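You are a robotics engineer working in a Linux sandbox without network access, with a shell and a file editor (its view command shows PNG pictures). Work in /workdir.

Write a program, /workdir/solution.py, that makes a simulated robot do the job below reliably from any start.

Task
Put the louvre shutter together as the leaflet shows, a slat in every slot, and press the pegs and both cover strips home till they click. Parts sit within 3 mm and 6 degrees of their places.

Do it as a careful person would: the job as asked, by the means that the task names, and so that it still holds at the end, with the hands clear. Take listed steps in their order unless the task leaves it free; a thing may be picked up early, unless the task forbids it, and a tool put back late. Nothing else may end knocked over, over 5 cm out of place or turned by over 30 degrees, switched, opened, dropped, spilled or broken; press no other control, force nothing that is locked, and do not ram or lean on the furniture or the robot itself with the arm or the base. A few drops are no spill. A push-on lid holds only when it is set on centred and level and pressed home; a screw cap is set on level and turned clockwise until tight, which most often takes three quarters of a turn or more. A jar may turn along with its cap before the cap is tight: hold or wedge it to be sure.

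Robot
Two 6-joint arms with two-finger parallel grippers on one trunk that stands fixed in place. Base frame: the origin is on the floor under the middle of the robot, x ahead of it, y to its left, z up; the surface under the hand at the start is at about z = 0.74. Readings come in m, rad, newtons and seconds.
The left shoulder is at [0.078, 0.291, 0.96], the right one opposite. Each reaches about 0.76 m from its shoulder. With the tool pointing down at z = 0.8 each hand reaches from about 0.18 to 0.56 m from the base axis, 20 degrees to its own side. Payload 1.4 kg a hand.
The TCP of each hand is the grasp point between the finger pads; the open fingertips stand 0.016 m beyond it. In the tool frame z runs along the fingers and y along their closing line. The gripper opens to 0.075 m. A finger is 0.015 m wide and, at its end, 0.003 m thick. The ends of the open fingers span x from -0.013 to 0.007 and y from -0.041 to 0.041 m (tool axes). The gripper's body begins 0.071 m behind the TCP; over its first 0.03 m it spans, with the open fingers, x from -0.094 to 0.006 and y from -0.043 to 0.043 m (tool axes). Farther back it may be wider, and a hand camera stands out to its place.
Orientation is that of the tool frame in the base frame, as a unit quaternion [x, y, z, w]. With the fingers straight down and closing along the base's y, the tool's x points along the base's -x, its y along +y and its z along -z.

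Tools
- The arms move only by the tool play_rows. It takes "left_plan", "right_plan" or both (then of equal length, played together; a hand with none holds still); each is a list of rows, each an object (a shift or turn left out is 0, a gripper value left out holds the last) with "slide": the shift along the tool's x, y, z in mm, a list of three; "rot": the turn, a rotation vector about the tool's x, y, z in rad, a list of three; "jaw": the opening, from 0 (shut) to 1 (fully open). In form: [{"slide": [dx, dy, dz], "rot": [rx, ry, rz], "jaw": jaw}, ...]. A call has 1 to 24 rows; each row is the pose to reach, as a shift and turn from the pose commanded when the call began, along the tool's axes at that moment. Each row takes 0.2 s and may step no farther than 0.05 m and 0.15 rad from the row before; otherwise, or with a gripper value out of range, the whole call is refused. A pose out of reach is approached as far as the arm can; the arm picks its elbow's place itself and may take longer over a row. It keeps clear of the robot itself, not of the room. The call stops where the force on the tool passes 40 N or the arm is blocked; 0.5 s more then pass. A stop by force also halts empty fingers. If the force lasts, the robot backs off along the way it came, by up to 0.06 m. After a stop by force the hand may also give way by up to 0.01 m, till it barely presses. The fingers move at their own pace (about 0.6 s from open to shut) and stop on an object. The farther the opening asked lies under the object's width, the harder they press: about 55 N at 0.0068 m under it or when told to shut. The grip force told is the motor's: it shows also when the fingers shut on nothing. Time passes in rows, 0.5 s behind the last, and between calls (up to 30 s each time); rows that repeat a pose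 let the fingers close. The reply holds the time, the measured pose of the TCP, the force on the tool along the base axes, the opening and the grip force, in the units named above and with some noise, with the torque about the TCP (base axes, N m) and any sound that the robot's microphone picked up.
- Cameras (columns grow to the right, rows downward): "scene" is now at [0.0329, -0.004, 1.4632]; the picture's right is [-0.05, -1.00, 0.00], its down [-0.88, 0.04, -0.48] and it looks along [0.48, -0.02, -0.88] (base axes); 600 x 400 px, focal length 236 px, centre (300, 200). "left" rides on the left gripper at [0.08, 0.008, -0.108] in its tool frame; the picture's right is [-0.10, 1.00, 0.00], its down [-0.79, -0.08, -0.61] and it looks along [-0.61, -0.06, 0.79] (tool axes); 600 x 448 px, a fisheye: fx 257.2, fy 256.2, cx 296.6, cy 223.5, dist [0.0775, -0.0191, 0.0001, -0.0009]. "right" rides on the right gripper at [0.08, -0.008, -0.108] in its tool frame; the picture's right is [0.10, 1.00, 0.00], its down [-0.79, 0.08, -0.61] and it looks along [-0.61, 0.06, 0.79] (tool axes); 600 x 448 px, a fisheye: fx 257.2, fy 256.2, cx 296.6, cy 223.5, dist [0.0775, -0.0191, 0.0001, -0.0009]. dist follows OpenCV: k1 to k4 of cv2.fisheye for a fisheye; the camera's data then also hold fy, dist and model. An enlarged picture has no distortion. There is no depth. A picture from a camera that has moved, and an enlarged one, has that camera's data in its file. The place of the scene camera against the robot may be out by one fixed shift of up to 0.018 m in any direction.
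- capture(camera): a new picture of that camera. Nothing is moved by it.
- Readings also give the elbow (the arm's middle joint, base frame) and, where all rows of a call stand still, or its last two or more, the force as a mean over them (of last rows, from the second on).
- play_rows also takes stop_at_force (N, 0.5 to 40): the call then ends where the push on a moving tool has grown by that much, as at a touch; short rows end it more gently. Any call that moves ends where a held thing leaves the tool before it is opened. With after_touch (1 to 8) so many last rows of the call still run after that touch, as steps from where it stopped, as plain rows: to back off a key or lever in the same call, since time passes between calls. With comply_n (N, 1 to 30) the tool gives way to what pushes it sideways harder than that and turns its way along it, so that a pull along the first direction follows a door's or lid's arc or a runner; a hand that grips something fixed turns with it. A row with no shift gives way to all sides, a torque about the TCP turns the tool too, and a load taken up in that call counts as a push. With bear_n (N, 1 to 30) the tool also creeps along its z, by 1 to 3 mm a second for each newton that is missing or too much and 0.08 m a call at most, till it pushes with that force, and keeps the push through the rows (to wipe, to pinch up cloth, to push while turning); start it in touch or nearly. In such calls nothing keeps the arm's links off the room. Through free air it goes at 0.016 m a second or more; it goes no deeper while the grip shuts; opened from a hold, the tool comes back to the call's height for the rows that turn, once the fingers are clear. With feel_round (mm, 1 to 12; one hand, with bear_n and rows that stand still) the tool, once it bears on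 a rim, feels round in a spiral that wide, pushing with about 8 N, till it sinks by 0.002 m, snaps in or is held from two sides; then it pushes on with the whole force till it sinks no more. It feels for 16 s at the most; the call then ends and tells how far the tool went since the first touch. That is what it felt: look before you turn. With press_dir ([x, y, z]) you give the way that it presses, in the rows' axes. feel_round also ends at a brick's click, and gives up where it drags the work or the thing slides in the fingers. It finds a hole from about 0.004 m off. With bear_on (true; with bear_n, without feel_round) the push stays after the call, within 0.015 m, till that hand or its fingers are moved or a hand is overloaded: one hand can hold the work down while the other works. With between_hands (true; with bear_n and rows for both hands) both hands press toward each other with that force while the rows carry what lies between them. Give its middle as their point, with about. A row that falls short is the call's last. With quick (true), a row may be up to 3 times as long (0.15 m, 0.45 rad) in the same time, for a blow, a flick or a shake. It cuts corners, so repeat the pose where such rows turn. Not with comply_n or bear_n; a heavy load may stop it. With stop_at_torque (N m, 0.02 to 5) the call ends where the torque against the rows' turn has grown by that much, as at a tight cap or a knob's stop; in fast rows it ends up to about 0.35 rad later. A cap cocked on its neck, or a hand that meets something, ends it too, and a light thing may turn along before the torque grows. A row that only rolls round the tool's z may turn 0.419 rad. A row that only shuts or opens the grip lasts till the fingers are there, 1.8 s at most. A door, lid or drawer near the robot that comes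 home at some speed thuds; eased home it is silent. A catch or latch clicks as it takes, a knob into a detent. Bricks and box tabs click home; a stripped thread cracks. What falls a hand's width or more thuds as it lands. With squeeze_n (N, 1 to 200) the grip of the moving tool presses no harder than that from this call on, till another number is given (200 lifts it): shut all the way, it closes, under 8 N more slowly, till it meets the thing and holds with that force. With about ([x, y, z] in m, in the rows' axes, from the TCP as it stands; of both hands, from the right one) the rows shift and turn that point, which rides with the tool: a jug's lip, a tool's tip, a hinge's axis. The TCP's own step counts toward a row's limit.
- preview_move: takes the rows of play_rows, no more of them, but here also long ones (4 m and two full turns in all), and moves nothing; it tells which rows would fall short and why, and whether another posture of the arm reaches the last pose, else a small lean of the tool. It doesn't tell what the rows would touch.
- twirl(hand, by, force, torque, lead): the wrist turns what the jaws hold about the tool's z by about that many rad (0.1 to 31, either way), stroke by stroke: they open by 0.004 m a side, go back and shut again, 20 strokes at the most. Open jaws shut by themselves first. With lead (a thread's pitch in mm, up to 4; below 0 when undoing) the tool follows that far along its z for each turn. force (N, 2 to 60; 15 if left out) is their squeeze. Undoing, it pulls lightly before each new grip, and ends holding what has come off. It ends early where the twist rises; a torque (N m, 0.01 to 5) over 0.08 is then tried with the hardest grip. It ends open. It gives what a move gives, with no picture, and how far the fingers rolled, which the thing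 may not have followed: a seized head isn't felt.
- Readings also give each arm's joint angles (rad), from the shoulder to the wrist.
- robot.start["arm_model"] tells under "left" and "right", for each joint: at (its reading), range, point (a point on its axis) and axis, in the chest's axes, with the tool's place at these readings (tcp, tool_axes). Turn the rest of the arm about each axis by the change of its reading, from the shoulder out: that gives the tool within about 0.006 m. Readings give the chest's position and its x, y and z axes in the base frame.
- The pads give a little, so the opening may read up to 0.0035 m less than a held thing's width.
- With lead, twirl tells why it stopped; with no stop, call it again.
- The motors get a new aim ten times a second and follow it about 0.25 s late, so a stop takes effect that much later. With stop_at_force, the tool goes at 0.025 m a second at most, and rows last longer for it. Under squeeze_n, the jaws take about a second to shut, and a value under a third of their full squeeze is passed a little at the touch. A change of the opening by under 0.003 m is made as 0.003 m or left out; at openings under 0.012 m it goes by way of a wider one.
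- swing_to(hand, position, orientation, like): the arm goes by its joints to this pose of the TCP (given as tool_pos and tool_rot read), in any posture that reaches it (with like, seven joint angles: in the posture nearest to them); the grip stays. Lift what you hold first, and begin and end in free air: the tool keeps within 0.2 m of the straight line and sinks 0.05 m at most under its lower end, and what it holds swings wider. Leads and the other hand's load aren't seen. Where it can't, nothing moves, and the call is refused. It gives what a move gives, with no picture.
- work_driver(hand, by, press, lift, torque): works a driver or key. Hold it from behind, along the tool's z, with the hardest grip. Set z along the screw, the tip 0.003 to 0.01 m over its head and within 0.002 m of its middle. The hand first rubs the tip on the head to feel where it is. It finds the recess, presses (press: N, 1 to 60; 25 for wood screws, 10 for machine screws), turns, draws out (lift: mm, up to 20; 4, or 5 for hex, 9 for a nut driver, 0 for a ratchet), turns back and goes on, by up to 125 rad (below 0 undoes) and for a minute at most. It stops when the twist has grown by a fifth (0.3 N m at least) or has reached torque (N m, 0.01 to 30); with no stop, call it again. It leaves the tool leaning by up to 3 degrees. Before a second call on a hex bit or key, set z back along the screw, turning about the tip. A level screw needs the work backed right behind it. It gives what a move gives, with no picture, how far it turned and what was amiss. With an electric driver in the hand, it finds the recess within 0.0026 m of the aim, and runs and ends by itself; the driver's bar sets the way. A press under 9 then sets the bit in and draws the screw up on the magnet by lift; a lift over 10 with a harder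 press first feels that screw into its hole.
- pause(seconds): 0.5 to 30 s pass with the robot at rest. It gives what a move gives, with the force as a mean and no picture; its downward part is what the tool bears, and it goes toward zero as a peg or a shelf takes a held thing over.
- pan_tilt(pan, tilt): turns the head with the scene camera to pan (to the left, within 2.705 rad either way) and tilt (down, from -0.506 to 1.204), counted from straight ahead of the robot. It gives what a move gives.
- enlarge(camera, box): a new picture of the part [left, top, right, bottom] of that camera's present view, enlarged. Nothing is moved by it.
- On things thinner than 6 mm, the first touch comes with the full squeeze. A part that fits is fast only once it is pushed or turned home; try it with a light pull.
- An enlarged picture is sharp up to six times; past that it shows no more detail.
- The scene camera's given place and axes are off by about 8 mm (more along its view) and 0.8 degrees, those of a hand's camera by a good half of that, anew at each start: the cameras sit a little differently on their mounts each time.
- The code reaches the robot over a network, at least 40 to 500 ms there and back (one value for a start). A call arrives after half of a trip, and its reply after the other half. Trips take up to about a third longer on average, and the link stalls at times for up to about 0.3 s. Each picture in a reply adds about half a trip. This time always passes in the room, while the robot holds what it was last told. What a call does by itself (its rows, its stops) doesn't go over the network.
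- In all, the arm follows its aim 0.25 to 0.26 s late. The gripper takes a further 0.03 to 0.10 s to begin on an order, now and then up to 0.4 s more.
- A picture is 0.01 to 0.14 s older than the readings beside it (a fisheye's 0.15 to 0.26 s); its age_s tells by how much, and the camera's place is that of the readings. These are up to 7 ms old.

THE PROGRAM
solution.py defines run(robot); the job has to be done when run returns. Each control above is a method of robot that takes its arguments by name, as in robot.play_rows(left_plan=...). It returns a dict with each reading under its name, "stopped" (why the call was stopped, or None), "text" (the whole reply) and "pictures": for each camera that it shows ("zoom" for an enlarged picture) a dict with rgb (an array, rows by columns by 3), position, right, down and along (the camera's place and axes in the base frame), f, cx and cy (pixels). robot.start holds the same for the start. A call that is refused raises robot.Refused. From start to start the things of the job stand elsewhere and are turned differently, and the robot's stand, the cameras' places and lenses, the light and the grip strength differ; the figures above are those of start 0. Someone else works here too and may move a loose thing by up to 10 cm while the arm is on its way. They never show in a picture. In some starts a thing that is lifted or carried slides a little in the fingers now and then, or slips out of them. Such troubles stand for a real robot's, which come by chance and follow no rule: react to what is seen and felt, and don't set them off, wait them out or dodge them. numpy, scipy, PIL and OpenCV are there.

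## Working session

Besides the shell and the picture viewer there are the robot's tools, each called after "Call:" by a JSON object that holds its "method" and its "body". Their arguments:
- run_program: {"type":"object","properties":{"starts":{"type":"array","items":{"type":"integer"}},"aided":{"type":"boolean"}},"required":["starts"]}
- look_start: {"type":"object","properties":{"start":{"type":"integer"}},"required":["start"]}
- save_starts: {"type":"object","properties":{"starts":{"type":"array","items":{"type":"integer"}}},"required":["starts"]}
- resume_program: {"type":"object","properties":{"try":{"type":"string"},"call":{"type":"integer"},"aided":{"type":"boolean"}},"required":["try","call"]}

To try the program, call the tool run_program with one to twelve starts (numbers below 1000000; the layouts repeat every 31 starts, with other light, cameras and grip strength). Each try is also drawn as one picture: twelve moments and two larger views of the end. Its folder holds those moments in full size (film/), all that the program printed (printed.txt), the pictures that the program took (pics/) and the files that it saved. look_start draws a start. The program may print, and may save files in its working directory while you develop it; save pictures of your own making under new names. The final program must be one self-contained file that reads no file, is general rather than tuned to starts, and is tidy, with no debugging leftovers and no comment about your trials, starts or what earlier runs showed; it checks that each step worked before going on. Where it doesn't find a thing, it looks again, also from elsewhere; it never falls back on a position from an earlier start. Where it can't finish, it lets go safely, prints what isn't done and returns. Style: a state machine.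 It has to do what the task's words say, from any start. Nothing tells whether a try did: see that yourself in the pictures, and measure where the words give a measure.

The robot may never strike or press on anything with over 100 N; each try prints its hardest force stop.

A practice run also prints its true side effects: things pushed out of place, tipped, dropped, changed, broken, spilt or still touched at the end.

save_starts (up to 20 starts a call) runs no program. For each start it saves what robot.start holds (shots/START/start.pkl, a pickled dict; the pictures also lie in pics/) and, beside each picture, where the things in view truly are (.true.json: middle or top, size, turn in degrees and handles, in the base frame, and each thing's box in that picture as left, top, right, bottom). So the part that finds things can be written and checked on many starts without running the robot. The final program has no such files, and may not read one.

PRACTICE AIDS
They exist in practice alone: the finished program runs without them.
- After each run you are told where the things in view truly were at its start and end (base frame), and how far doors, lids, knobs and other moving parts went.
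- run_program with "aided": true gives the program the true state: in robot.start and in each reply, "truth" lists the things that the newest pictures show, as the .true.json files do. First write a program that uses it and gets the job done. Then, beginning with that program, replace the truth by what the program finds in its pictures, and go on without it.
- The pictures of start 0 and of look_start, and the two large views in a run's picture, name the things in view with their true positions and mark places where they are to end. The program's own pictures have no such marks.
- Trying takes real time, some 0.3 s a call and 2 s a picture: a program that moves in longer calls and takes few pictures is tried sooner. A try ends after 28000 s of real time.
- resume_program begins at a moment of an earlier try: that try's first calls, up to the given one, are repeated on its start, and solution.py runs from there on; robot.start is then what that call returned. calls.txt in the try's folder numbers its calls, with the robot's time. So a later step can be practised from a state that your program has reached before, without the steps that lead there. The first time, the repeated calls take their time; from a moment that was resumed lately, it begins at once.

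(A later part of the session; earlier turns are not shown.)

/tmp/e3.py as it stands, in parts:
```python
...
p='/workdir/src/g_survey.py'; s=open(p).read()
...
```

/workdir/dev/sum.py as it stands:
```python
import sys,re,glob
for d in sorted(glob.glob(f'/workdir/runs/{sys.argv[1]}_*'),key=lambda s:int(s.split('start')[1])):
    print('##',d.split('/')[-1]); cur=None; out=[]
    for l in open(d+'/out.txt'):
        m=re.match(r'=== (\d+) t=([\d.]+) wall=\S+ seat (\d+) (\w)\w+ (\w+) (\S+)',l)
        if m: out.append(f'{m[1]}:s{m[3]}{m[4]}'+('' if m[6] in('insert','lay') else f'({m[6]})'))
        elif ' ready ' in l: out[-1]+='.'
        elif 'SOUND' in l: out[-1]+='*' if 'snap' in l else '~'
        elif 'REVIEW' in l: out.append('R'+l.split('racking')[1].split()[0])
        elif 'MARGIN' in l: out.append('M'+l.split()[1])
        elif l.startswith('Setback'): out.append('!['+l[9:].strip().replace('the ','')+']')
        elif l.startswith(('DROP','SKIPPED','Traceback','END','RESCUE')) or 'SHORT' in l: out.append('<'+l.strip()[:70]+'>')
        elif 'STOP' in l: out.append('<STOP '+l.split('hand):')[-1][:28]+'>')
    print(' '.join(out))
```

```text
truly, at the end (base frame, m): slotted stile middle [0.3, -0.092, 0.756], turned 101.0 degrees; slotted stile middle [0.454, -0.062, 0.756], turned 101.0 degrees; tenoned rail middle [0.351, 0.057, 0.756], turned 101.0 degrees; tenoned rail middle [0.403, -0.212, 0.756], turned -79.0 degrees; louvre slat middle [0.358, 0.021, 0.757], turned 101.0 degrees; louvre slat middle [0.363, -0.004, 0.757], turned 101.0 degrees; louvre slat middle [0.368, -0.028, 0.757], turned 101.0 degrees; louvre slat middle [0.373, -0.053, 0.757], turned 101.0 degrees; louvre slat middle [0.378, -0.077, 0.757], turned 101.0 degrees; louvre slat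 middle [0.382, -0.102, 0.757], turned 101.0 degrees; louvre slat middle [0.387, -0.127, 0.757], turned -79.0 degrees; louvre slat middle [0.391, -0.151, 0.757], turned -79.0 degrees; louvre slat middle [0.397, -0.176, 0.757], turned -79.0 degrees; walnut peg middle [0.476, -0.198, 0.764], turned 0.0 degrees; walnut peg middle [0.33, -0.226, 0.764], turned -119.0 degrees; walnut peg middle [0.424, 0.071, 0.764], turned 81.0 degrees
   66 s  lay a stile with the right hand
  115 s  insert a rail with the left hand
  176 s  insert a rail with the right hand
  233 s  insert a stile with the right hand
  320 s  insert a peg with the right hand
  366 s  insert a peg with the right hand
  410 s  insert a peg with the right hand
  460 s  insert a peg with the right hand
  498 s  insert a slat with the left hand
  541 s  tamp a slat with the left hand
  552 s  insert a slat with the left hand
  590 s  insert a slat with the left hand
  668 s  insert a slat with the left hand
  707 s  insert a slat with the left hand
  746 s  tamp a slat with the left hand
  757 s  insert a slat with the left hand
  842 s  insert a slat with the left hand
  886 s  tamp a slat with the left hand
  897 s  insert a slat with the left hand
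  933 s  tamp a slat with the left hand
  944 s  insert a slat with the left hand
 1039 s  tamp a slat with the left hand
 1054 s  square a peg with the right hand
 1087 s  insert a strip with the left hand
 1124 s  tamp a strip with the right hand
 1145 s  insert a strip with the left hand
 1199 s  tamp a strip with the right hand
The shutter is together.

start 82: the program ran to its end; ended at 1505 s after 791 calls; force stops 0; side effects: none; picture: runs/042_start82/film.png
truly, at the start (base frame, m): slotted stile middle [0.614, -0.08, 0.756], turned 93.0 degrees; slotted stile middle [0.541, -0.395, 0.756], turned -1.0 degrees; tenoned rail middle [0.378, -0.047, 0.756], turned -2.0 degrees; tenoned rail middle [0.504, -0.301, 0.756], turned -84.0 degrees; louvre slat middle [0.309, 0.169, 0.768], turned 3.0 degrees; louvre slat middle [0.342, 0.171, 0.768], turned 3.0 degrees; louvre slat middle [0.375, 0.173, 0.768], turned 3.0 degrees; louvre slat middle [0.408, 0.174, 0.768], turned 3.0 degrees; louvre slat middle [0.441, 0.176, 0.768], turned 3.0 degrees; louvre slat middle [0.474, 0.178, 0.768], turned 3.0 degrees; louvre slat middle [0.506, 0.18, 0.768], turned 3.0 degrees; louvre slat middle [0.539, 0.181, 0.768], turned 3.0 degrees; louvre slat middle [0.572, 0.183, 0.768], turned 3.0 degrees; walnut peg middle [0.365, -0.214, 0.765], turned 85.0 degrees; walnut peg middle [0.363, -0.246, 0.765], turned 85.0 degrees; walnut peg middle [0.36, -0.278, 0.765], turned 85.0 degrees
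truly, at the end (base frame, m): slotted stile middle [0.399, -0.098, 0.756], turned 101.0 degrees; slotted stile middle [0.553, -0.067, 0.756], turned 101.0 degrees; tenoned rail middle [0.449, 0.052, 0.756], turned 101.0 degrees; tenoned rail middle [0.503, -0.217, 0.756], turned -79.0 degrees; louvre slat middle [0.457, 0.015, 0.757], turned 101.0 degrees; louvre slat middle [0.462, -0.009, 0.757], turned 101.0 degrees; louvre slat middle [0.467, -0.034, 0.757], turned 101.0 degrees; louvre slat middle [0.471, -0.058, 0.757], turned 101.0 degrees; louvre slat middle [0.477, -0.083, 0.757], turned 101.0 degrees; louvre slat middle [0.48, -0.107, 0.757], turned 101.0 degrees; louvre slat middle [0.485, -0.132, 0.757], turned -79.0 degrees; louvre slat middle [0.49, -0.156, 0.757], turned -79.0 degrees; louvre slat middle [0.496, -0.181, 0.757], turned 101.0 degrees; walnut peg middle [0.522, 0.066, 0.764], turned 61.0 degrees; walnut peg middle [0.576, -0.202, 0.764], turned -78.0 degrees; walnut peg middle [0.43, -0.231, 0.764], turned 82.0 degrees
   67 s  lay a rail with the right hand
  108 s  lay a stile with the right hand
  139 s  insert a rail with the left hand
  171 s  setback: the frame is not where it was
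  197 s  lay a stile with the right hand
  238 s  insert a rail with the left hand
  303 s  insert a rail with the right hand
  364 s  lay a stile with the right hand
  397 s  insert a stile with the left hand
  468 s  insert a peg with the right hand
  522 s  insert a peg with the right hand
  570 s  insert a peg with the right hand
  623 s  insert a peg with the right hand
  672 s  insert a slat with the left hand
  747 s  tamp a slat with the right hand
  769 s  insert a slat with the left hand
  819 s  insert a slat with the left hand
  961 s  setback: the slat does not enter its seat
  972 s  insert a slat with the left hand
 1000 s  insert a slat with the left hand
 1067 s  insert a slat with the left hand
 1146 s  insert a slat with the left hand
 1186 s  insert a slat with the left hand
 1272 s  insert a slat with the left hand
 1311 s  insert a slat with the left hand
 1349 s  tamp a slat with the left hand
 1368 s  insert a strip with the left hand
 1406 s  tamp a strip with the right hand
 1431 s  insert a strip with the left hand
 1469 s  tamp a strip with the right hand
The shutter is together.

start 83: the program ran to its end; ended at 1211 s after 666 calls; force stops 0; side effects: none; picture: runs/042_start83/film.png
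truly, at the start (base frame, m): slotted stile middle [0.536, 0.025, 0.756], turned 176.0 degrees; slotted stile middle [0.506, -0.471, 0.756], turned -15.0 degrees; tenoned rail middle [0.484, -0.13, 0.756], turned -169.0 degrees; tenoned rail middle [0.576, -0.277, 0.756], turned -80.0 degrees; louvre slat middle [0.408, 0.183, 0.768], turned -7.0 degrees; louvre slat middle [0.441, 0.179, 0.768], turned -7.0 degrees; louvre slat middle [0.474, 0.175, 0.768], turned -7.0 degrees; louvre slat middle [0.507, 0.171, 0.768], turned -7.0 degrees; louvre slat middle [0.539, 0.167, 0.768], turned -7.0 degrees; louvre slat middle [0.572, 0.163, 0.768], turned -7.0 degrees; louvre slat middle [0.605, 0.159, 0.768], turned -7.0 degrees; louvre slat middle [0.638, 0.155, 0.768], turned -7.0 degrees; louvre slat middle [0.67, 0.151, 0.768], turned -7.0 degrees; walnut peg middle [0.411, -0.257, 0.765], turned 96.0 degrees; walnut peg middle [0.415, -0.288, 0.765], turned 96.0 degrees; walnut peg middle [0.418, -0.32, 0.765], turned 96.0 degrees
truly, at the end (base frame, m): slotted stile middle [0.384, -0.067, 0.756], turned 91.0 degrees; slotted stile middle [0.54, -0.064, 0.756], turned 91.0 degrees; tenoned rail middle [0.46, 0.071, 0.756], turned -89.0 degrees; tenoned rail middle [0.464, -0.203, 0.756], turned -89.0 degrees; louvre slat middle [0.461, 0.034, 0.757], turned 91.0 degrees; louvre slat middle [0.46, 0.009, 0.757], turned 91.0 degrees; louvre slat middle [0.461, -0.016, 0.757], turned -89.0 degrees; louvre slat middle [0.462, -0.041, 0.757], turned -89.0 degrees; louvre slat middle [0.461, -0.066, 0.757], turned -89.0 degrees; louvre slat middle [0.462, -0.091, 0.757], turned -89.0 degrees; louvre slat middle [0.463, -0.116, 0.757], turned -89.0 degrees;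 louvre slat middle [0.464, -0.141, 0.757], turned -89.0 degrees; louvre slat middle [0.463, -0.166, 0.757], turned 91.0 degrees; walnut peg middle [0.386, 0.07, 0.764], turned 151.0 degrees; walnut peg middle [0.389, -0.204, 0.764], turned 112.0 degrees; walnut peg middle [0.538, -0.201, 0.764], turned -70.0 degrees
   66 s  lay a stile with the left hand
   99 s  insert a rail with the left hand
  152 s  insert a rail with the right hand
  215 s  insert a stile with the right hand
  284 s  insert a peg with the right hand
  339 s  insert a peg with the right hand
  384 s  insert a peg with the right hand
  426 s  insert a peg with the right hand
  475 s  draw a slat with the left hand
  500 s  insert a slat with the left hand
  577 s  tamp a slat with the left hand
  588 s  insert a slat with the left hand
  628 s  insert a slat with the left hand
  666 s  draw a slat with the left hand
  687 s  insert a slat with the left hand
  730 s  insert a slat with the left hand
  826 s  tamp a slat with the left hand
  838 s  insert a slat with the left hand
  877 s  insert a slat with the left hand
  912 s  insert a slat with the left hand
  976 s  insert a slat with the left hand
 1022 s  tamp a slat with the left hand
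 1038 s  square a peg with the left hand
 1068 s  insert a strip with the left hand
 1102 s  tamp a strip with the right hand
 1127 s  insert a strip with the left hand
 1174 s  tamp a strip with the right hand
The shutter is together.

start 84: the program ran to its end; ended at 2123 s after 794 calls; force stops 0; side effects: none; picture: runs/042_start84/film.png
truly, at the start (base frame, m): slotted stile middle [0.463, -0.038, 0.756], turned 167.0 degrees; slotted stile middle [0.59, -0.464, 0.756], turned -13.0 degrees; tenoned rail middle [0.527, -0.266, 0.756], turned -117.0 degrees; tenoned rail middle [0.485, -0.368, 0.756], turned -89.0 degrees; louvre slat middle [0.325, 0.157, 0.768], turned 1.0 degrees; louvre slat middle [0.358, 0.158, 0.768], turned 1.0 degrees; louvre slat middle [0.391, 0.158, 0.768], turned 1.0 degrees; louvre slat middle [0.424, 0.159, 0.768], turned 1.0 degrees; louvre slat middle [0.457, 0.159, 0.768], turned 1.0 degrees; louvre slat middle [0.49, 0.16, 0.768], turned 1.0 degrees; louvre slat middle [0.523, 0.16, 0.768], turned 1.0 degrees; louvre slat middle [0.556, 0.161, 0.768], turned 1.0 degrees; louvre slat middle [0.589, 0.161, 0.768], turned 1.0 degrees; walnut peg middle [0.347, -0.261, 0.765], turned 82.0 degrees; walnut peg middle [0.343, -0.292, 0.765], turned 82.0 degrees; walnut peg middle [0.338, -0.324, 0.765], turned 82.0 degrees
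truly, at the end (base frame, m): slotted stile middle [0.375, -0.162, 0.756], turned 112.0 degrees; slotted stile middle [0.521, -0.103, 0.756], turned 112.0 degrees; tenoned rail middle [0.5, -0.26, 0.756], turned -68.0 degrees; tenoned rail middle [0.396, -0.006, 0.756], turned -68.0 degrees; louvre slat middle [0.411, -0.04, 0.757], turned 112.0 degrees; louvre slat middle [0.42, -0.063, 0.757], turned 112.0 degrees; louvre slat middle [0.43, -0.086, 0.757], turned 112.0 degrees; louvre slat middle [0.439, -0.109, 0.757], turned 112.0 degrees; louvre slat middle [0.448, -0.133, 0.757], turned 112.0 degrees; louvre slat middle [0.457, -0.156, 0.757], turned 112.0 degrees; louvre slat middle [0.466, -0.179, 0.757], turned -68.0 degrees; louvre slat middle [0.476, -0.202, 0.757], turned 112.0 degrees; louvre slat middle [0.486, -0.225, 0.757], turned 112.0 degrees; walnut peg middle [0.568, -0.232, 0.764], turned -87.0 degrees; walnut peg middle [0.431, -0.287, 0.764], turned 73.0 degrees; walnut peg middle [0.465, 0.022, 0.764], turned 93.0 degrees
   70 s  lay a stile with the right hand
  131 s  insert a rail with the right hand
  176 s  insert a rail with the right hand
  234 s  insert a stile with the right hand
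  310 s  insert a peg with the right hand
  369 s  insert a peg with the right hand
  413 s  insert a peg with the right hand
  453 s  insert a peg with the right hand
  496 s  insert a slat with the left hand
  572 s  tamp a slat with the right hand
  598 s  insert a slat with the left hand
  647 s  insert a slat with the left hand
  821 s  setback: the slat does not enter its seat
  832 s  insert a slat with the left hand
  863 s  insert a slat with the left hand
  917 s  insert a slat with the left hand
  973 s  insert a slat with the left hand
 1016 s  insert a slat with the left hand
 1085 s  insert a slat with the left hand
 1130 s  insert a slat with the left hand
 1175 s  tamp a slat with the left hand
 1192 s  square a peg with the right hand
 1225 s  insert a strip with the left hand
 1263 s  tamp a strip with the right hand
 1286 s  insert a strip with the left hand
 1350 s  tamp a strip with the right hand
 1382 s  tamp a strip with the right hand
 1404 s  tamp a strip with the right hand
 1425 s  insert a strip with the right hand
 1467 s  setback: the strip is not seen in its seat
 1757 s  setback: no hand can bring a strip to its place
 2056 s  tamp a strip with the right hand
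The shutter is together.

start 85: the program ran to its end; ended at 1607 s after 1016 calls; force stops 0; side effects: none; picture: runs/042_start85/film.png
truly, at the start (base frame, m): slotted stile middle [0.512, -0.099, 0.756], turned 8.0 degrees; slotted stile middle [0.467, -0.365, 0.756], turned -1.0 degrees; tenoned rail middle [0.378, 0.069, 0.756], turned -30.0 degrees; tenoned rail middle [0.491, -0.242, 0.756], turned -107.0 degrees; louvre slat middle [0.374, 0.241, 0.768], turned 1.0 degrees; louvre slat middle [0.407, 0.242, 0.768], turned 1.0 degrees; louvre slat middle [0.44, 0.243, 0.768], turned 1.0 degrees; louvre slat middle [0.473, 0.243, 0.768], turned 1.0 degrees; louvre slat middle [0.506, 0.244, 0.768], turned 1.0 degrees; louvre slat middle [0.539, 0.245, 0.768], turned 1.0 degrees; louvre slat middle [0.572, 0.245, 0.768], turned 1.0 degrees; louvre slat middle [0.605, 0.246, 0.768], turned 1.0 degrees; louvre slat middle [0.638, 0.247, 0.768], turned 1.0 degrees; walnut peg middle [0.311, -0.181, 0.765], turned 94.0 degrees; walnut peg middle [0.313, -0.213, 0.765], turned 94.0 degrees; walnut peg middle [0.315, -0.245, 0.765], turned 94.0 degrees
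truly, at the end (base frame, m): slotted stile middle [0.365, -0.129, 0.756], turned 92.0 degrees; slotted stile middle [0.522, -0.124, 0.756], turned 92.0 degrees; tenoned rail middle [0.439, 0.01, 0.756], turned -88.0 degrees; tenoned rail middle [0.449, -0.264, 0.756], turned -88.0 degrees; louvre slat middle [0.44, -0.027, 0.757], turned 92.0 degrees; louvre slat middle [0.44, -0.052, 0.757], turned 92.0 degrees; louvre slat middle [0.442, -0.077, 0.757], turned 92.0 degrees; louvre slat middle [0.444, -0.102, 0.757], turned -88.0 degrees; louvre slat middle [0.444, -0.127, 0.757], turned -88.0 degrees; louvre slat middle [0.446, -0.152, 0.757], turned -88.0 degrees; louvre slat middle [0.446, -0.177, 0.757], turned 92.0 degrees; louvre slat middle [0.446, -0.202, 0.757], turned 92.0 degrees; louvre slat middle [0.447, -0.227, 0.757], turned 92.0 degrees; walnut peg middle [0.513, 0.013, 0.764], turned 32.0 degrees; walnut peg middle [0.523, -0.261, 0.764], turned 73.0 degrees; walnut peg middle [0.374, -0.266, 0.764], turned -107.0 degrees
  179 s  lay a rail with the left hand
  239 s  lay a stile with the right hand
  268 s  insert a rail with the left hand
  320 s  insert a rail with the right hand
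  369 s  insert a stile with the right hand
  424 s  insert a peg with the right hand
  466 s  insert a peg with the right hand
  513 s  insert a peg with the right hand
  548 s  insert a peg with the right hand
  590 s  draw a slat with the left hand
  610 s  insert a slat with the left hand
  646 s  tamp a slat with the right hand
  663 s  insert a slat with the left hand
  773 s  draw a slat with the left hand
  790 s  insert a slat with the left hand
  859 s  insert a slat with the left hand
  947 s  insert a slat with the left hand
 1011 s  insert a slat with the left hand
 1110 s  setback: the slat does not enter its seat
 1119 s  insert a slat with the left hand
 1142 s  insert a slat with the left hand
 1230 s  insert a slat with the left hand
 1307 s  insert a slat with the left hand
 1405 s  setback: the slat does not enter its seat
 1413 s  insert a slat with the left hand
 1455 s  tamp a slat with the left hand
 1470 s  square a peg with the right hand
 1497 s  insert a strip with the left hand
 1526 s  tamp a strip with the right hand
 1546 s  insert a strip with the left hand
 1579 s  tamp a strip with the right hand
The shutter is together.

start 86: the program ran to its end; ended at 1059 s after 665 calls; force stops 0; side effects: none; picture: runs/042_start86/film.png
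truly, at the start (base frame, m): slotted stile middle [0.557, -0.069, 0.756], turned -95.0 degrees; slotted stile middle [0.454, -0.384, 0.756], turned -9.0 degrees; tenoned rail middle [0.353, -0.002, 0.756], turned 47.0 degrees; tenoned rail middle [0.421, -0.188, 0.756], turned -56.0 degrees; louvre slat middle [0.341, 0.256, 0.768], turned -3.0 degrees; louvre slat middle [0.374, 0.254, 0.768], turned -3.0 degrees; louvre slat middle [0.407, 0.252, 0.768], turned -3.0 degrees; louvre slat middle [0.439, 0.25, 0.768], turned -3.0 degrees; louvre slat middle [0.472, 0.249, 0.768], turned -3.0 degrees; louvre slat middle [0.505, 0.247, 0.768], turned -3.0 degrees; louvre slat middle [0.538, 0.245, 0.768], turned -3.0 degrees; louvre slat middle [0.571, 0.244, 0.768], turned -3.0 degrees; louvre slat middle [0.604, 0.242, 0.768], turned -3.0 degrees; walnut peg middle [0.266, -0.2, 0.765], turned 88.0 degrees; walnut peg middle [0.264, -0.232, 0.765], turned 88.0 degrees; walnut peg middle [0.263, -0.264, 0.765], turned 88.0 degrees
truly, at the end (base frame, m): slotted stile middle [0.324, -0.128, 0.756], turned 111.0 degrees; slotted stile middle [0.47, -0.072, 0.756], turned 111.0 degrees; tenoned rail middle [0.349, 0.028, 0.756], turned 111.0 degrees; tenoned rail middle [0.445, -0.228, 0.756], turned -69.0 degrees; louvre slat middle [0.363, -0.007, 0.757], turned 111.0 degrees; louvre slat middle [0.371, -0.03, 0.757], turned 111.0 degrees; louvre slat middle [0.38, -0.054, 0.757], turned 111.0 degrees; louvre slat middle [0.389, -0.077, 0.757], turned 111.0 degrees; louvre slat middle [0.397, -0.101, 0.757], turned -69.0 degrees; louvre slat middle [0.407, -0.124, 0.757], turned -69.0 degrees; louvre slat middle [0.416, -0.147, 0.757], turned -69.0 degrees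; louvre slat middle [0.425, -0.17, 0.757], turned -69.0 degrees; louvre slat middle [0.432, -0.194, 0.757], turned -69.0 degrees; walnut peg middle [0.279, 0.002, 0.764], turned 110.0 degrees; walnut peg middle [0.418, 0.054, 0.764], turned -168.0 degrees; walnut peg middle [0.376, -0.255, 0.764], turned 132.0 degrees
   62 s  lay a rail with the right hand
  105 s  lay a stile with the right hand
  137 s  insert a rail with the left hand
  190 s  insert a rail with the right hand
  247 s  insert a stile with the right hand
  254 s  setback: the stile is not where it was expected
  259 s  insert a stile with the right hand
  350 s  insert a peg with the right hand
  394 s  insert a peg with the right hand
  431 s  insert a peg with the right hand
  469 s  insert a peg with the right hand
  509 s  insert a slat with the left hand
  548 s  tamp a slat with the left hand
  557 s  insert a slat with the left hand
  637 s  insert a slat with the left hand
  680 s  insert a slat with the left hand
  711 s  tamp a slat with the left hand
  720 s  insert a slat with the left hand
  752 s  insert a slat with the left hand
  793 s  tamp a slat with the left hand
  802 s  insert a slat with the left hand
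  837 s  insert a slat with the left hand
  873 s  tamp a slat with the left hand
  882 s  insert a slat with the left hand
  914 s  tamp a slat with the left hand
  927 s  insert a strip with the left hand
  962 s  tamp a strip with the right hand
  981 s  insert a strip with the left hand
 1030 s  tamp a strip with the right hand
The shutter is together.
```

```bash
cd /workdir; cp solution.py /tmp/solution_042.py; python3 - <<'E'
import glob,cv2,numpy as np
ims=[]
for s in (75,77,78,79,81,82,83,84,85,86,76,80):
    f=sorted(glob.glob(f'runs/042_start{s}/pics/*_zoom.png'),key=lambda p:int(p.split('/')[-1].split('_')[0]))[-1]
    im=cv2.resize(cv2.imread(f),(600,400)); cv2.putText(im,f'{s} '+f.split('/')[-1],(4,16),0,.6,(255,255,255),2); ims.append(im)
cv2.imwrite('/tmp/a.png',np.vstack([np.hstack(ims[k:k+3]) for k in range(0,12,3)]))
E
ls runs/042_start80; head -5 runs/042_start76/printed.txt; tail -3 runs/042_start80/calls.txt; grep -n 'out of reach' -B8 -A3 src/*.py | cut -c1-160
```

```text
calls.txt
film
film.png
pics
printed.txt
solution.py
   62 s  lay a rail with the right hand
   96 s  lay a stile with the right hand
  130 s  insert a rail with the left hand
  194 s  insert a rail with the right hand
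  285 s  insert a rail with the right hand
561 895.5 s capture
562 901.4 s play_rows
563 904.7 s play_rows
src/a_geom.py-176-    ahead = np.cos(pitch) * out + np.sin(pitch) * x[..., 2]
src/a_geom.py-177-    up = np.sin(pitch) * out - np.cos(pitch) * x[..., 2]
src/a_geom.py-178-    spin = np.arctan2(np.cos(roll) * across + np.sin(roll) * up, ahead)
src/a_geom.py-179-    return np.stack([-side * azimuth, q1, q2, pitch + np.pi - q1 - q2,
src/a_geom.py-180-                     np.pi / 2 + side * roll, side * spin], -1)
src/a_geom.py-181-
src/a_geom.py-182-
src/a_geom.py-183-def leeway(q):
src/a_geom.py:184:    """How far joint angles are from their limits and from a stretched elbow; below 0 if out of reach."""
src/a_geom.py-185-    room = np.minimum(q - JOINT_MIN, JOINT_MAX - q).min(-1)
src/a_geom.py-186-    return np.nan_to_num(np.minimum(room, (q[..., 2] - FOREARM_BEND) / 3), nan=-1.0)
--
src/c_vision.py-124-
src/c_vision.py-125-    def rough_joints(self, T):
src/c_vision.py-126-        """The readings that go with true tool poses (..., 4, 4), with the sag as it is now."""
src/c_vision.py-127-        return inverse(self.side, inv(self.seat()) @ T) - self.bias(self.load)
src/c_vision.py-128-
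src/c_vision.py-129-    def joints_for(self, T):
src/c_vision.py-130-        q = inverse(self.side, inv(self.seat()) @ T)
src/c_vision.py-131-        if np.isnan(q).any():
src/c_vision.py:132:            raise Setback('a pose is out of reach')
src/c_vision.py-133-        return q - self.bias(gravity_torques(self.side, chain(self.side, q - self.bias(self.load))))
src/c_vision.py-134-
src/c_vision.py-135-
--
src/e_hand.py-109-        path += path[-1:] * hold
src/e_hand.py-110-        for first in range(0, len(path), 24):
src/e_hand.py-111-            part, origin = path[first:first + 24], forward(self.side, self.aim)
src/e_hand.py-112-            moves = [twist(origin, forward(self.side, q)) for q in part]
src/e_hand.py-113-            rows = [{'slide': (d[:3] / MM).tolist(), 'rot': d[3:].tolist()} for d in moves]
src/e_hand.py-114-            if jaw is not None and first <= jaw_row < first + 24:
src/e_hand.py-115-                rows[jaw_row - first]['jaw'] = float(np.clip(jaw / OPENING, 0, 1))
src/e_hand.py-116-            reply = self.cell.call('play_rows', **{self.name + '_plan': rows}, **options)
src/e_hand.py:117:            ended = bool(reply['stopped']) or 'out of reach' in reply['text']
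src/e_hand.py-118-            self.aim = self.aim_shown(reply) if ended else part[-1]
src/e_hand.py-119-            self.adrift |= ended
src/e_hand.py-120-            for hand in self.cell.hands:
--
src/h_plan.py-370-                after = self.step_forward({**layout, option.part: option.target}, site, seat)
src/h_plan.py-371-                if (after and (not move or option.cost + 1 < move.cost)) or progress:
src/h_plan.py-372-                    options.append(option)
src/h_plan.py-373-            if options:
src/h_plan.py-374-                return cheapest(options)
src/h_plan.py-375-        return move
src/h_plan.py-376-
src/h_plan.py-377-    def drawing(self, layout, slats):
src/h_plan.py:378:        """Slides the rack nearer if the last of its slats is out of reach, and back once that is needless."""
src/h_plan.py-379-        T = layout[self.kit.rack]
src/h_plan.py-380-        way = -T[:3, 1] * np.sign(T[0, 1])
src/h_plan.py-381-
```

View /tmp/a.png

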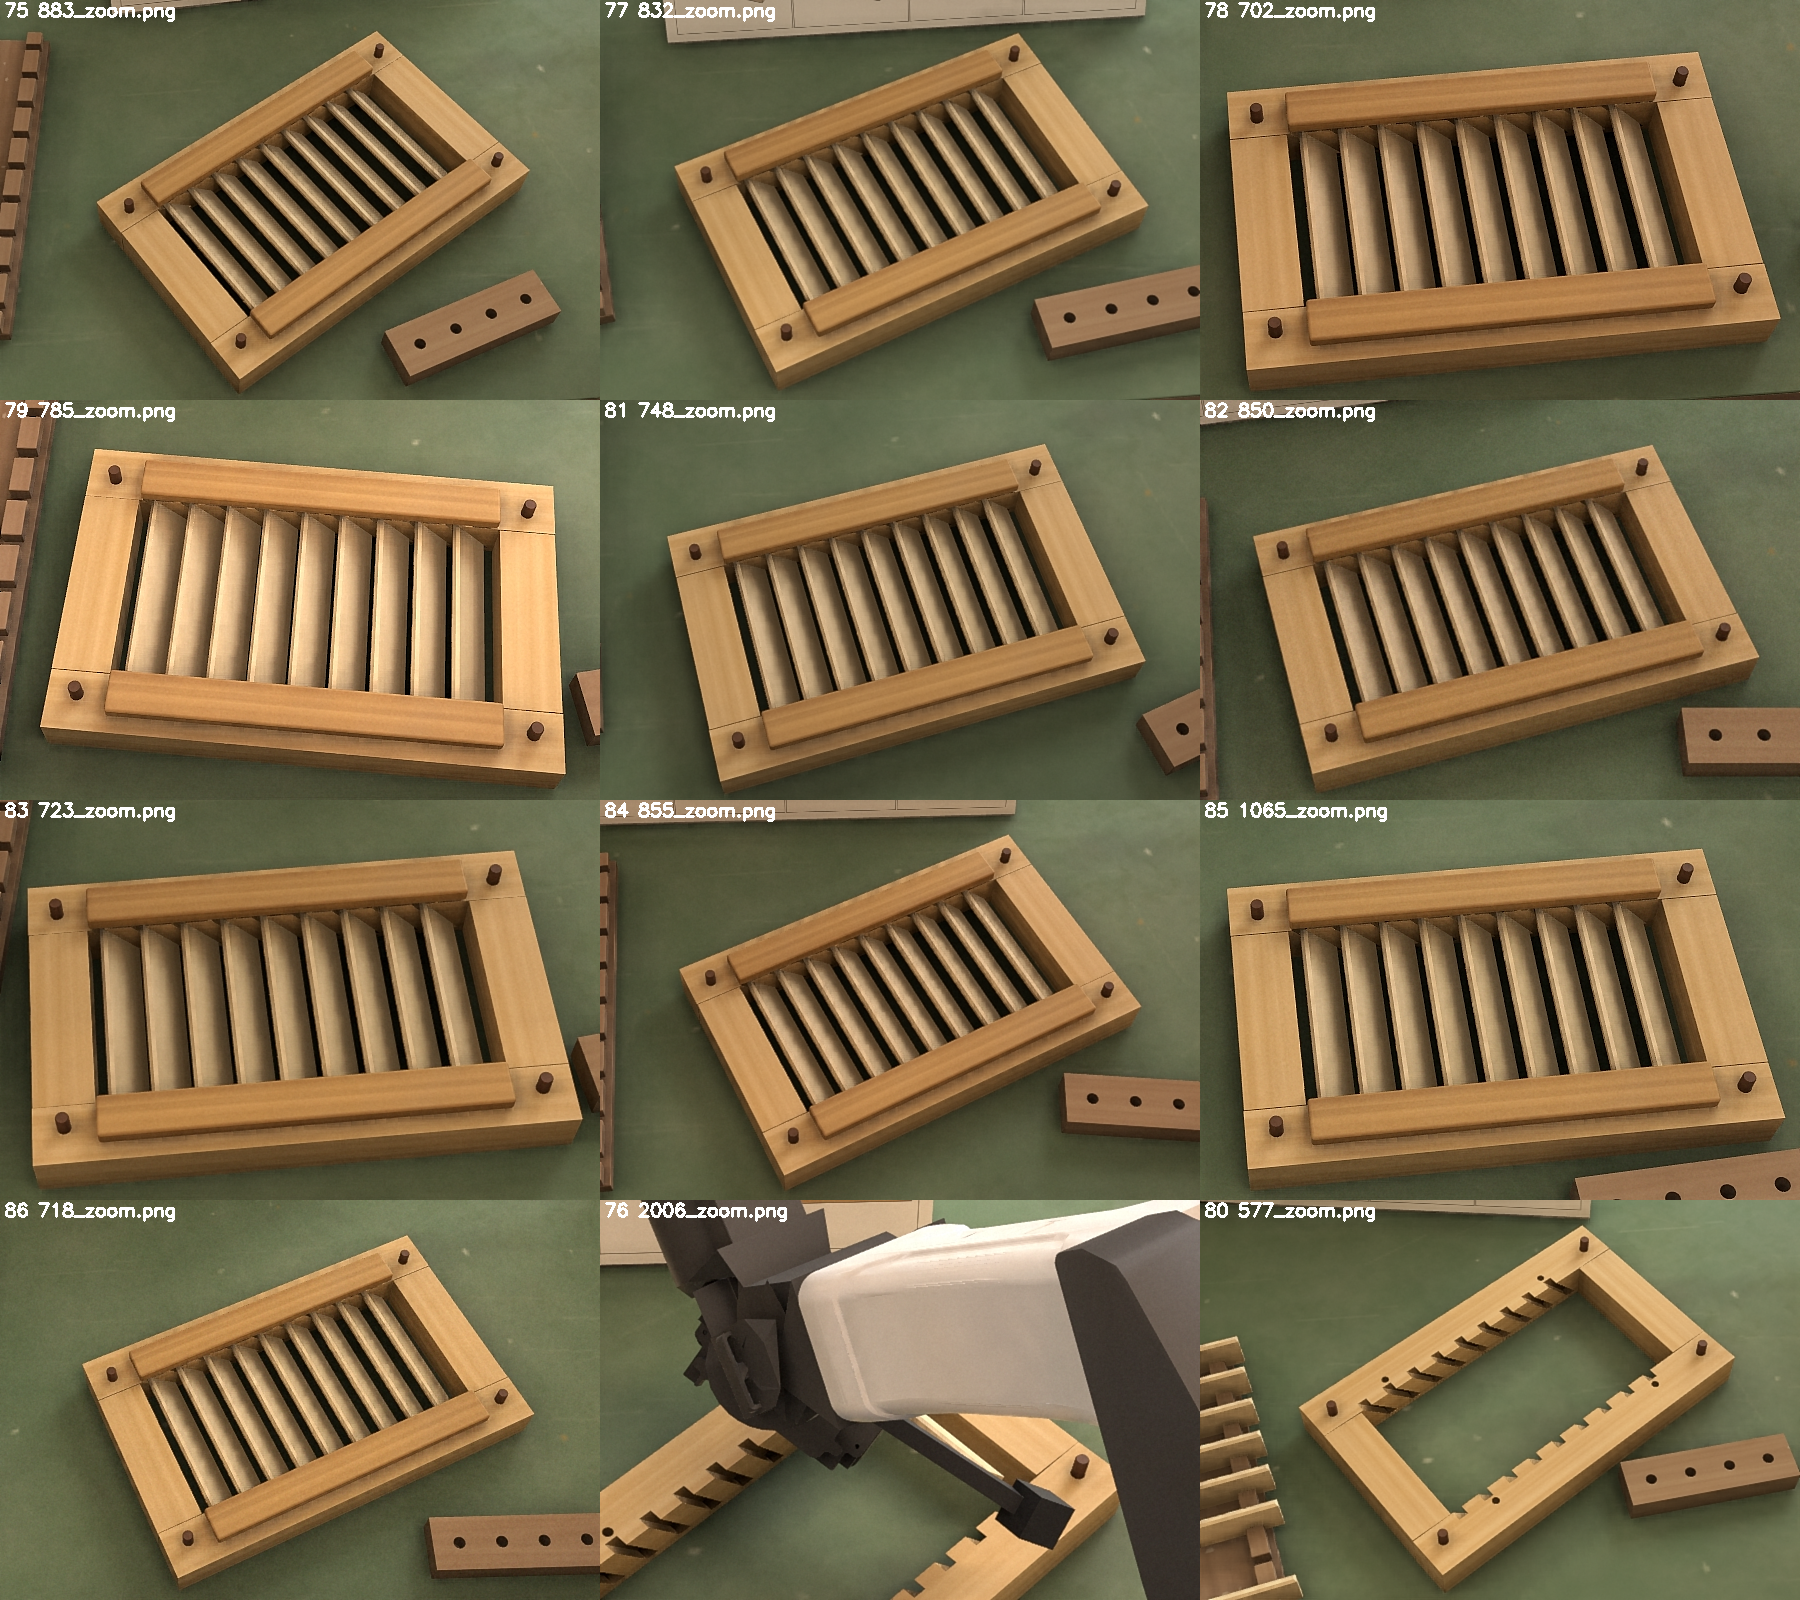

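```bash
cd /workdir; (timeout 120 python3 dev/mock.py 14 -v > /tmp/m1.txt 2>&1 &) ; timeout 120 python3 dev/mock.py 18 -v > /tmp/m2.txt 2>&1; sleep 2; for f in 1 2; do grep -E '^site|^SITE|^seat [0-9]|MARGIN|SETBACK|together|Not done|LIMIT' /tmp/m$f.txt | cut -c1-120; done; python3 - <<'E'
import cv2,numpy as np
ims=[cv2.resize(cv2.imread(f'/workdir/runs/042_start{s}/film.png')[600:1000,:640],None,fx=1.4,fy=1.4) for s in (76,80)]
cv2.imwrite('/tmp/a.png',np.hstack(ims))
E
python3 dev/sum.py 039 | grep -A1 start45 | cut -c1-900
```

```text
site [ 0.488 -0.092] 121 0.012 13.0 48.1
site [ 0.504 -0.108] 141 0.017 14.2 52.0
site [ 0.52 -0.14] 121 0.015 15.6 54.8
site [ 0.536 -0.108] 111 0.021 17.4 179.0
site [ 0.52  -0.076] -68 0.011 18.4 165.6
SITE [48]
seat 0 t=0 n=0 lay right rail False 2.8
seat 0 t=28 n=12 lay right stile True 2.8
seat 1 t=56 n=24 insert left rail True 2.0
seat 2 t=107 n=48 insert right rail True 2.2
seat 3 t=156 n=71 lay right stile False 4.9
seat 3 t=184 n=83 insert left stile True 1.9
seat 4 t=235 n=108 insert right peg True 0.8
seat 4 t=278 n=127 tamp right peg True 0.4
seat 5 t=292 n=137 insert right peg True 1.7
seat 5 t=322 n=153 tamp left peg True 0.6
seat 6 t=347 n=165 insert right peg True 0.9
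seat 6 t=384 n=183 tamp right peg True 0.4
seat 7 t=398 n=193 insert right peg True 1.8
seat 7 t=429 n=209 tamp right peg True 1.4
seat 8 t=443 n=219 draw left slat False 0.8
seat 8 t=466 n=229 insert left slat True 2.1
seat 9 t=504 n=245 insert left slat True 1.6
seat 10 t=545 n=261 draw left slat False 0.8
seat 10 t=561 n=269 insert left slat True 2.0
seat 11 t=599 n=285 insert left slat True 1.5
seat 12 t=633 n=300 insert left slat True 1.3
seat 13 t=661 n=314 insert left slat True 1.2
seat 14 t=697 n=330 insert left slat True 1.1
seat 15 t=732 n=346 insert left slat True 1.1
seat 16 t=766 n=362 insert left slat True 1.0
seat 16 t=798 n=377 tamp left slat True 0.3
seat 16 t=814 n=386 tamp left slat True 0.3
seat 17 t=831 n=394 insert left strip True 1.7
seat 17 t=855 n=405 tamp right strip True 0.4
seat 18 t=876 n=415 insert left strip True 1.9
seat 18 t=905 n=428 tamp right strip True 1.2
The shutter is together.
## 039_start45
18:s0r(lay!) 34:s0r 51:s1l.. 92:s2r... 133:s3r(lay!) 149:s3l.. 231:s4r.* 255:s5r....* 285:s6r...* 314:s7r..* 339:s8l(draw) 352:s8l. 373:s9l. 394:s10l(draw) 405:s10l. 429:s11l...... 484:s11l(tamp) 492:s12l........ 539:s12l(tamp) 548:s13l.......... 599:s13l(tamp) 607:s14l. 628:s15l... 653:s15l(tamp) 661:s16l.. 686:s16l(tamp) R0.9 697:s17l.. 717:s17r(tamp)* 727:s18l...... 772:s18r(tamp) ![strip does not go home] 796:s18l ![strip is not where it was expected] 811:s18l ![fingers do not get round strip] 837:s18l ![strip is not where it was expected] 852:s18l ![strip is not where it was expected] 867:s18l ![strip is not where it was expected] 882:s18l ![strip is not where it was expected] 897:s18l ![strip is not where it was expected] <END [1, 1, 1, 1, 1, 1, 1, 1, 1, 1, 1, 1, 1, 1, 1, 1, 1, 1, 0]>
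```

View /tmp/a.png

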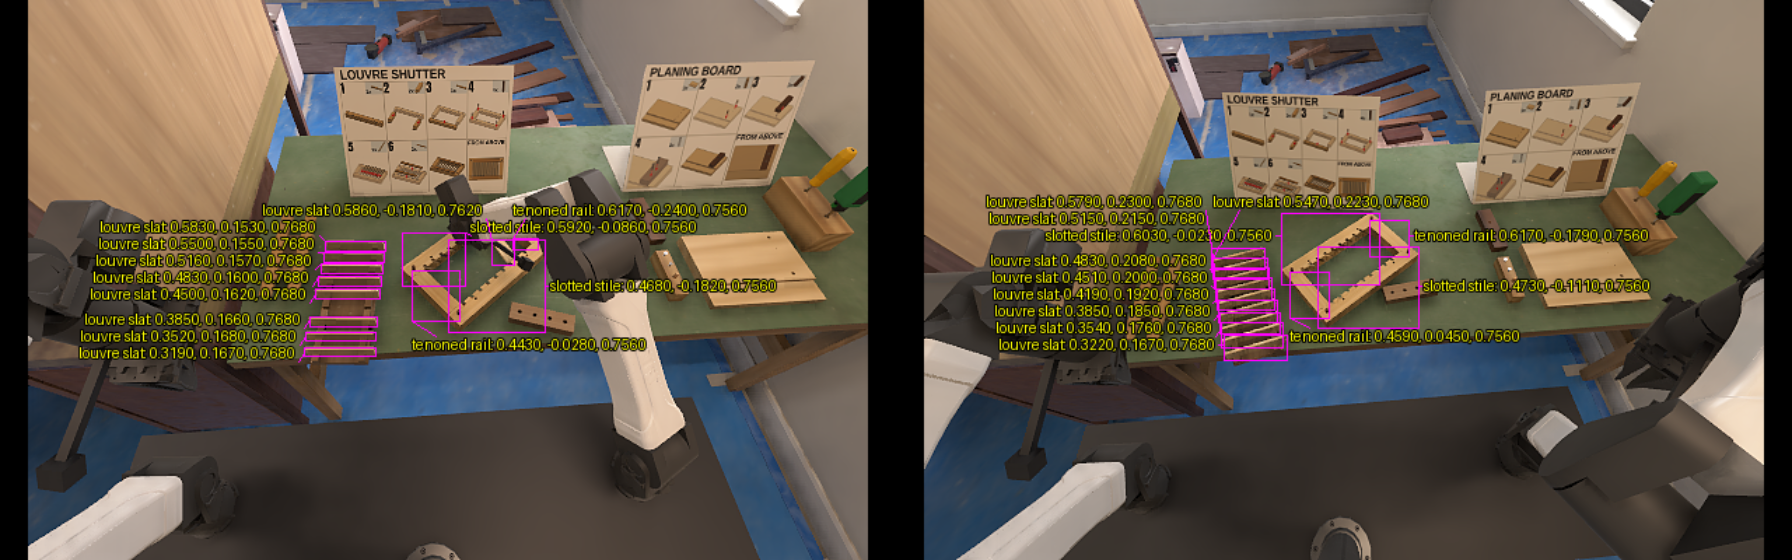

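```bash
cd /workdir; grep -n -A32 'def slat_grasps' src/b_parts.py; grep -n -B2 -A32 'class Grasps' src/b_parts.py; sed -n 60,182p src/e_hand.py
```

```text
249:def slat_grasps(shape, astray=False):
250-    """A slat is held by its faces; one that has fallen flat has to be taken by its edges."""
251-    rows = [(tip_grasp(0, 5 * MM, pitch, roll), tip_grasp(0, 5 * MM, pitch), 20 * MM, roll,
252-             2 * abs(pitch) + 3 * abs(roll)) for pitch in (0, -0.2, 0.2, -0.4) for roll in (0, -0.1, 0.1)]
253-    if not astray:
254-        return Grasps(shape, rows, [np.eye(4), HALF_TURN])
255-    rows += [(turn(x=np.pi / 2) @ tip_grasp(x * MM, -1.2 * MM, pitch),) * 2
256-             + (42 * MM, 0, 1 + abs(pitch) + abs(x) / 50) for x in (0, -25, 25) for pitch in (0, -0.25, 0.25, -0.5)]
257-    return Grasps(shape, rows, [np.eye(4), HALF_TURN, turn(x=np.pi), turn(y=np.pi)], 25 * MM)
258-
259-
260-def peg_grasps(shape, astray=False):
261-    """A peg is held by its head; on one that has fallen over, the fingers lean toward its tip to seat it."""
262-    tools = {pitch: tip_grasp(0, 12.5 * MM, pitch) for pitch in (0, -0.2, -0.35, -0.5, -0.62)}
263-    rows = [(T, T, 20 * MM, 0, 3 * pitch * pitch) for pitch, T in tools.items()]
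264-    for pitch in (-0.95, -0.85, -0.72, -0.6, 0.5, 0.6, -0.25, 0.25, -0.01, 0.01) if astray else ():
265-        T = turn(y=-np.sign(pitch) * np.pi / 2) @ tip_grasp(np.clip(24 * pitch, -12, 12) * MM, -3.2 * MM, pitch)
266-        rows.append((T, T, 20 * MM, 0, 1))
267-    return Grasps(shape, rows, [turn(z=yaw) for yaw in np.arange(18) * np.pi / 9], 8 * MM * astray)
268-
269-
270-def strip_grasps(shape, astray=False):
271-    """A strip is best held where one of its ends lies just below the camera; a fallen one leaves less room."""
272-    costs = {-60: 0, -45: 0.1, -80: 0.5, -30: 0.6, 0: 2.5, 30: 3, 60: 3.5}
273-    rows = [(tip_grasp(x * MM, z * MM, pitch),) * 2 + (opening * MM, 0, cost + 2 * pitch * pitch + (z > 0))
274-            for z, opening in ((-2.5, 38), (0.5, 32))[:1 + astray]
275-            for x, cost in costs.items() for pitch in (0, -0.2, 0.2, -0.35, -0.5, -0.62)]
276-    return Grasps(shape, rows, [np.eye(4), HALF_TURN])
210-
211-
212:class Grasps:
213-    """Tool poses on a part: as the fingers close (`taken`) and once the pads have squared it up (`held`).
214-
215-    `turns` are the part's symmetries. The fingers can follow it into its seat up to `short` from home.
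216-    """
217-
218-    def __init__(self, shape, rows, turns, short=0.0):
219-        body = SPHERES[SPHERES[:, 4] == 0]
220-        rows = [row for row in rows
221-                if (box_distance(apply(row[0], body[:, :3]), np.eye(4), shape.half) > body[:, 3]).all()]
222-        self.taken, self.held, self.opening, self.roll, self.cost = map(np.array, zip(*rows))
223-        self.turns, self.short = np.array(turns), short
224-
225-    def pick(self, costs):
226-        """The cheapest grasp by costs (turns, grasps)."""
227-        t, k = np.unravel_index(costs.argmin(), costs.shape)
228-        return Grasp(self.turns[t], self.turns[t] @ self.taken[k], self.held[k], self.opening[k], self.roll[k])
229-
230-
231-def tip_grasp(x, z, pitch, roll=0.0):
232-    """The tool pose whose lowest fingertip corner lies at (x, z) on a part."""
233-    corner = 0.5 * MM + 3 * MM * np.clip(-2 * pitch, -1, 1)
234-    return (shift(x, 0, z + 4 * MM * abs(np.sin(pitch))) @ turn(x=roll) @ DOWN @ turn(y=pitch)
235-            @ shift(-corner, 0, -FINGERTIP))
236-
237-
238-def bar_grasps(shape, places, symmetric, astray=False):
239-    """A bar that has gone astray is held higher up, so that it can be set on an edge."""
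240-    rows = []
241-    for x, pitch, roll, flip in itertools.product(np.array(places) * MM, (0, -0.25, 0.25, -0.5, -0.7),
242-                                                  (0, -0.2, 0.2, -0.38, 0.38), (0,) if symmetric else (0, np.pi)):
243-        lean = turn(z=flip) @ shift(z=max(8 + 19 * abs(roll), 16 * astray) * MM) @ DOWN @ turn(y=pitch)
244-        rows.append((shift(x) @ turn(x=roll) @ lean, shift(x) @ lean, (48 + 20 * abs(roll)) * MM, roll,

    def doubt_grip(self, sigma):
        """Allows for the held part having moved between the pads."""
        self.held.doubt(sigma, squared(inv(self.held.T) @ shift(z=8 * MM)))

    def solids(self):
        """Shapes and poses of everything on this arm that can hide something."""
        T, pad = self.tool(), (self.span() if self.held else self.width) / 2
        return ([(shape, T @ shift(y=s * pad)) for s, shape in self.FINGERS.items()]
                + [(self.PALM, T)] + [(shape, self.arm.links[i]) for i, shape in self.LINKS.items()])

    def spheres(self, T, q, opening):
        """Centres (N, spheres, 3) and radii of spheres round the hand and the arm, for N poses."""
        local = SPHERES[:, :3] + np.multiply.outer(np.broadcast_to(opening, len(T)), np.outer(SPHERES[:, 4], EY) / 2)
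        hand = local @ T[:, :3, :3].transpose(0, 2, 1) + T[:, None, :3, 3]
        q = q + self.arm.bias(self.arm.load)
        out = np.stack([np.cos(q[:, 0]), -self.side * np.sin(q[:, 0]), 0 * q[:, 0]], -1)
        upper, fore = (out * np.sin(a)[:, None] + EZ * np.cos(a)[:, None]
                       for a in (q[:, 1], q[:, 1] + q[:, 2] - FOREARM_BEND))
        elbow = arm_base(self.side) + 0.02 * out + UPPER_ARM * upper
        arm = np.stack([elbow - 0.09 * upper] + [elbow + FOREARM * fore * k / 3 for k in range(4)], 1)
        return np.concatenate([hand, apply(self.arm.seat(), arm)], 1), np.r_[SPHERES[:, 3], [0.062] * 5]

    def bulk(self, T=None):
        """Centres and radii of spheres that the other arm has to keep out of, now or at another pose."""
        T = self.tool() if T is None else T
        centres, radii = self.spheres(T[None], self.arm.rough_joints(T[None]), self.width)
        load = apply(T @ self.held.T, self.held.shape.hull()) if self.held else np.zeros((0, 3))
        return np.vstack([centres[0], load]), np.r_[radii + self.cell.arms_apart, [15 * MM] * len(load)]

    def would_see(self, T, points):
        """The share of some points that the camera has in view, above the gripper, at tool poses (..., 4, 4)."""
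        cameras = T @ self.mount
        pixels = self.view.lens((points - cameras[..., None, :3, 3]) @ cameras[..., :3, :3])
        return (self.view.shows(pixels, 30) & (pixels[..., 1] < 0.68 * self.view.size[1])).mean(-1)

    def play(self, aims, jaw=None, step=35 * MM, hold=1, **options):
        """Runs the motors' aim through joint angles; tells whether it got through unstopped."""
        path = []
        for a, b in zip([self.aim] + list(aims), aims):
            for count in itertools.count(1):
                part = [a + (b - a) * i / count for i in range(count + 1)]
                poses = [forward(self.side, q) for q in part]
                moves = np.array([twist(A, B) for A, B in zip(poses, poses[1:])])
                if (norm(moves[:, :3]).max() <= step and norm(moves[:, 3:]).max() <= min(0.14, 8 * step)
                        and np.abs(b - a).max() <= count * self.MOST_SWING):
                    break
            path += part[1:]
        jaw_row = 2 * len(path) // 3
        path += path[-1:] * hold
        for first in range(0, len(path), 24):
            part, origin = path[first:first + 24], forward(self.side, self.aim)
            moves = [twist(origin, forward(self.side, q)) for q in part]
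            rows = [{'slide': (d[:3] / MM).tolist(), 'rot': d[3:].tolist()} for d in moves]
            if jaw is not None and first <= jaw_row < first + 24:
                rows[jaw_row - first]['jaw'] = float(np.clip(jaw / OPENING, 0, 1))
            reply = self.cell.call('play_rows', **{self.name + '_plan': rows}, **options)
            ended = bool(reply['stopped']) or 'out of reach' in reply['text']
            self.aim = self.aim_shown(reply) if ended else part[-1]
            self.adrift |= ended
            for hand in self.cell.hands:
                hand.read(reply)
            if ended:
                return False
        return True

    def aim_shown(self, reply):
        """Where the motors aim after a call that ended early, by their readings and the force they bear."""
        motors, force = self.motors_of(reply), np.array(reply[self.name + '_force'])
        return motors + self.lag + (self.give(-force) if norm(force) > 4 else self.give(self.weight() * EZ))

    def weight(self):
        return self.held.weight if self.held else 0.0

    def give(self, force):
        """How far the soft joints yield to a force on the tool."""
        return force @ joint_twists(self.side, self.arm.links, self.tool()[:3, 3])[:3] / STIFFNESS * (1 + self.FLEX)

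    def drive(self, goals, force=0 * EZ, **how):
        """Goes through joint readings, aiming ahead for friction and load, and beyond for a push."""
        if self.adrift and norm(self.force) < 4:
            self.aim = self.arm.q + self.lag + self.give(self.weight() * EZ) + self.FRICTION * self.drag
            self.adrift, self.lessons = False, 0
        give, aims = self.give(force + self.weight() * EZ), []
        give *= self.MOST_YIELD / max(np.abs(give).max(), self.MOST_YIELD)
        for goal, last in zip(goals, [self.arm.q] + goals):
            self.drag = np.clip(self.drag + (goal - last) / 0.001, -1, 1)
            aims.append(goal + self.lag + give + self.FRICTION * self.drag)
        return self.play(aims, **how)

    def go(self, goals, free=True, **how):
        """Goes through joint readings; in free air, it learns how far the joints stay behind."""
        if not self.drive(goals, **how):
            raise Setback(f'the {self.name} hand was stopped on its way')
        if free:
            behind = (goals[-1] - self.arm.q) * (np.abs(self.drag) > 0.9)
            self.lessons += 1
            self.lag = np.clip(self.lag + np.maximum(self.LEARNING, 1 / self.lessons) * behind, -0.05, 0.05)
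            self.adrift |= np.abs(behind).max() > 0.06

    def straight(self, poses, pace):
        """Joint readings along straight lines through some poses."""
        goals = []
        for A, B in zip([self.tool()] + list(poses), poses):
            d = twist(A, B)
            count = int(np.ceil(max(norm(d[:3]) / pace, norm(d[3:]) / 0.1, 1)))
            goals += [self.arm.joints_for(between(A, B, (i + 1) / count)) for i in range(count)]
        return goals

    def line(self, *poses, pace=10 * MM, **how):
        self.go(self.straight(poses, pace), step=pace + 6 * MM, **how)

    def push(self, T, force):
        """Aims so far beyond a pose that the soft joints push with that force when held there."""
        return self.drive([self.arm.joints_for(T)], force, step=8 * MM)

    def relax(self):
        """Takes the push off."""
        self.drag = np.zeros(6)
        self.drive([self.arm.q], step=15 * MM)

    def grip(self, opening):
        return self.play([self.aim], jaw=opening, hold=2)
```

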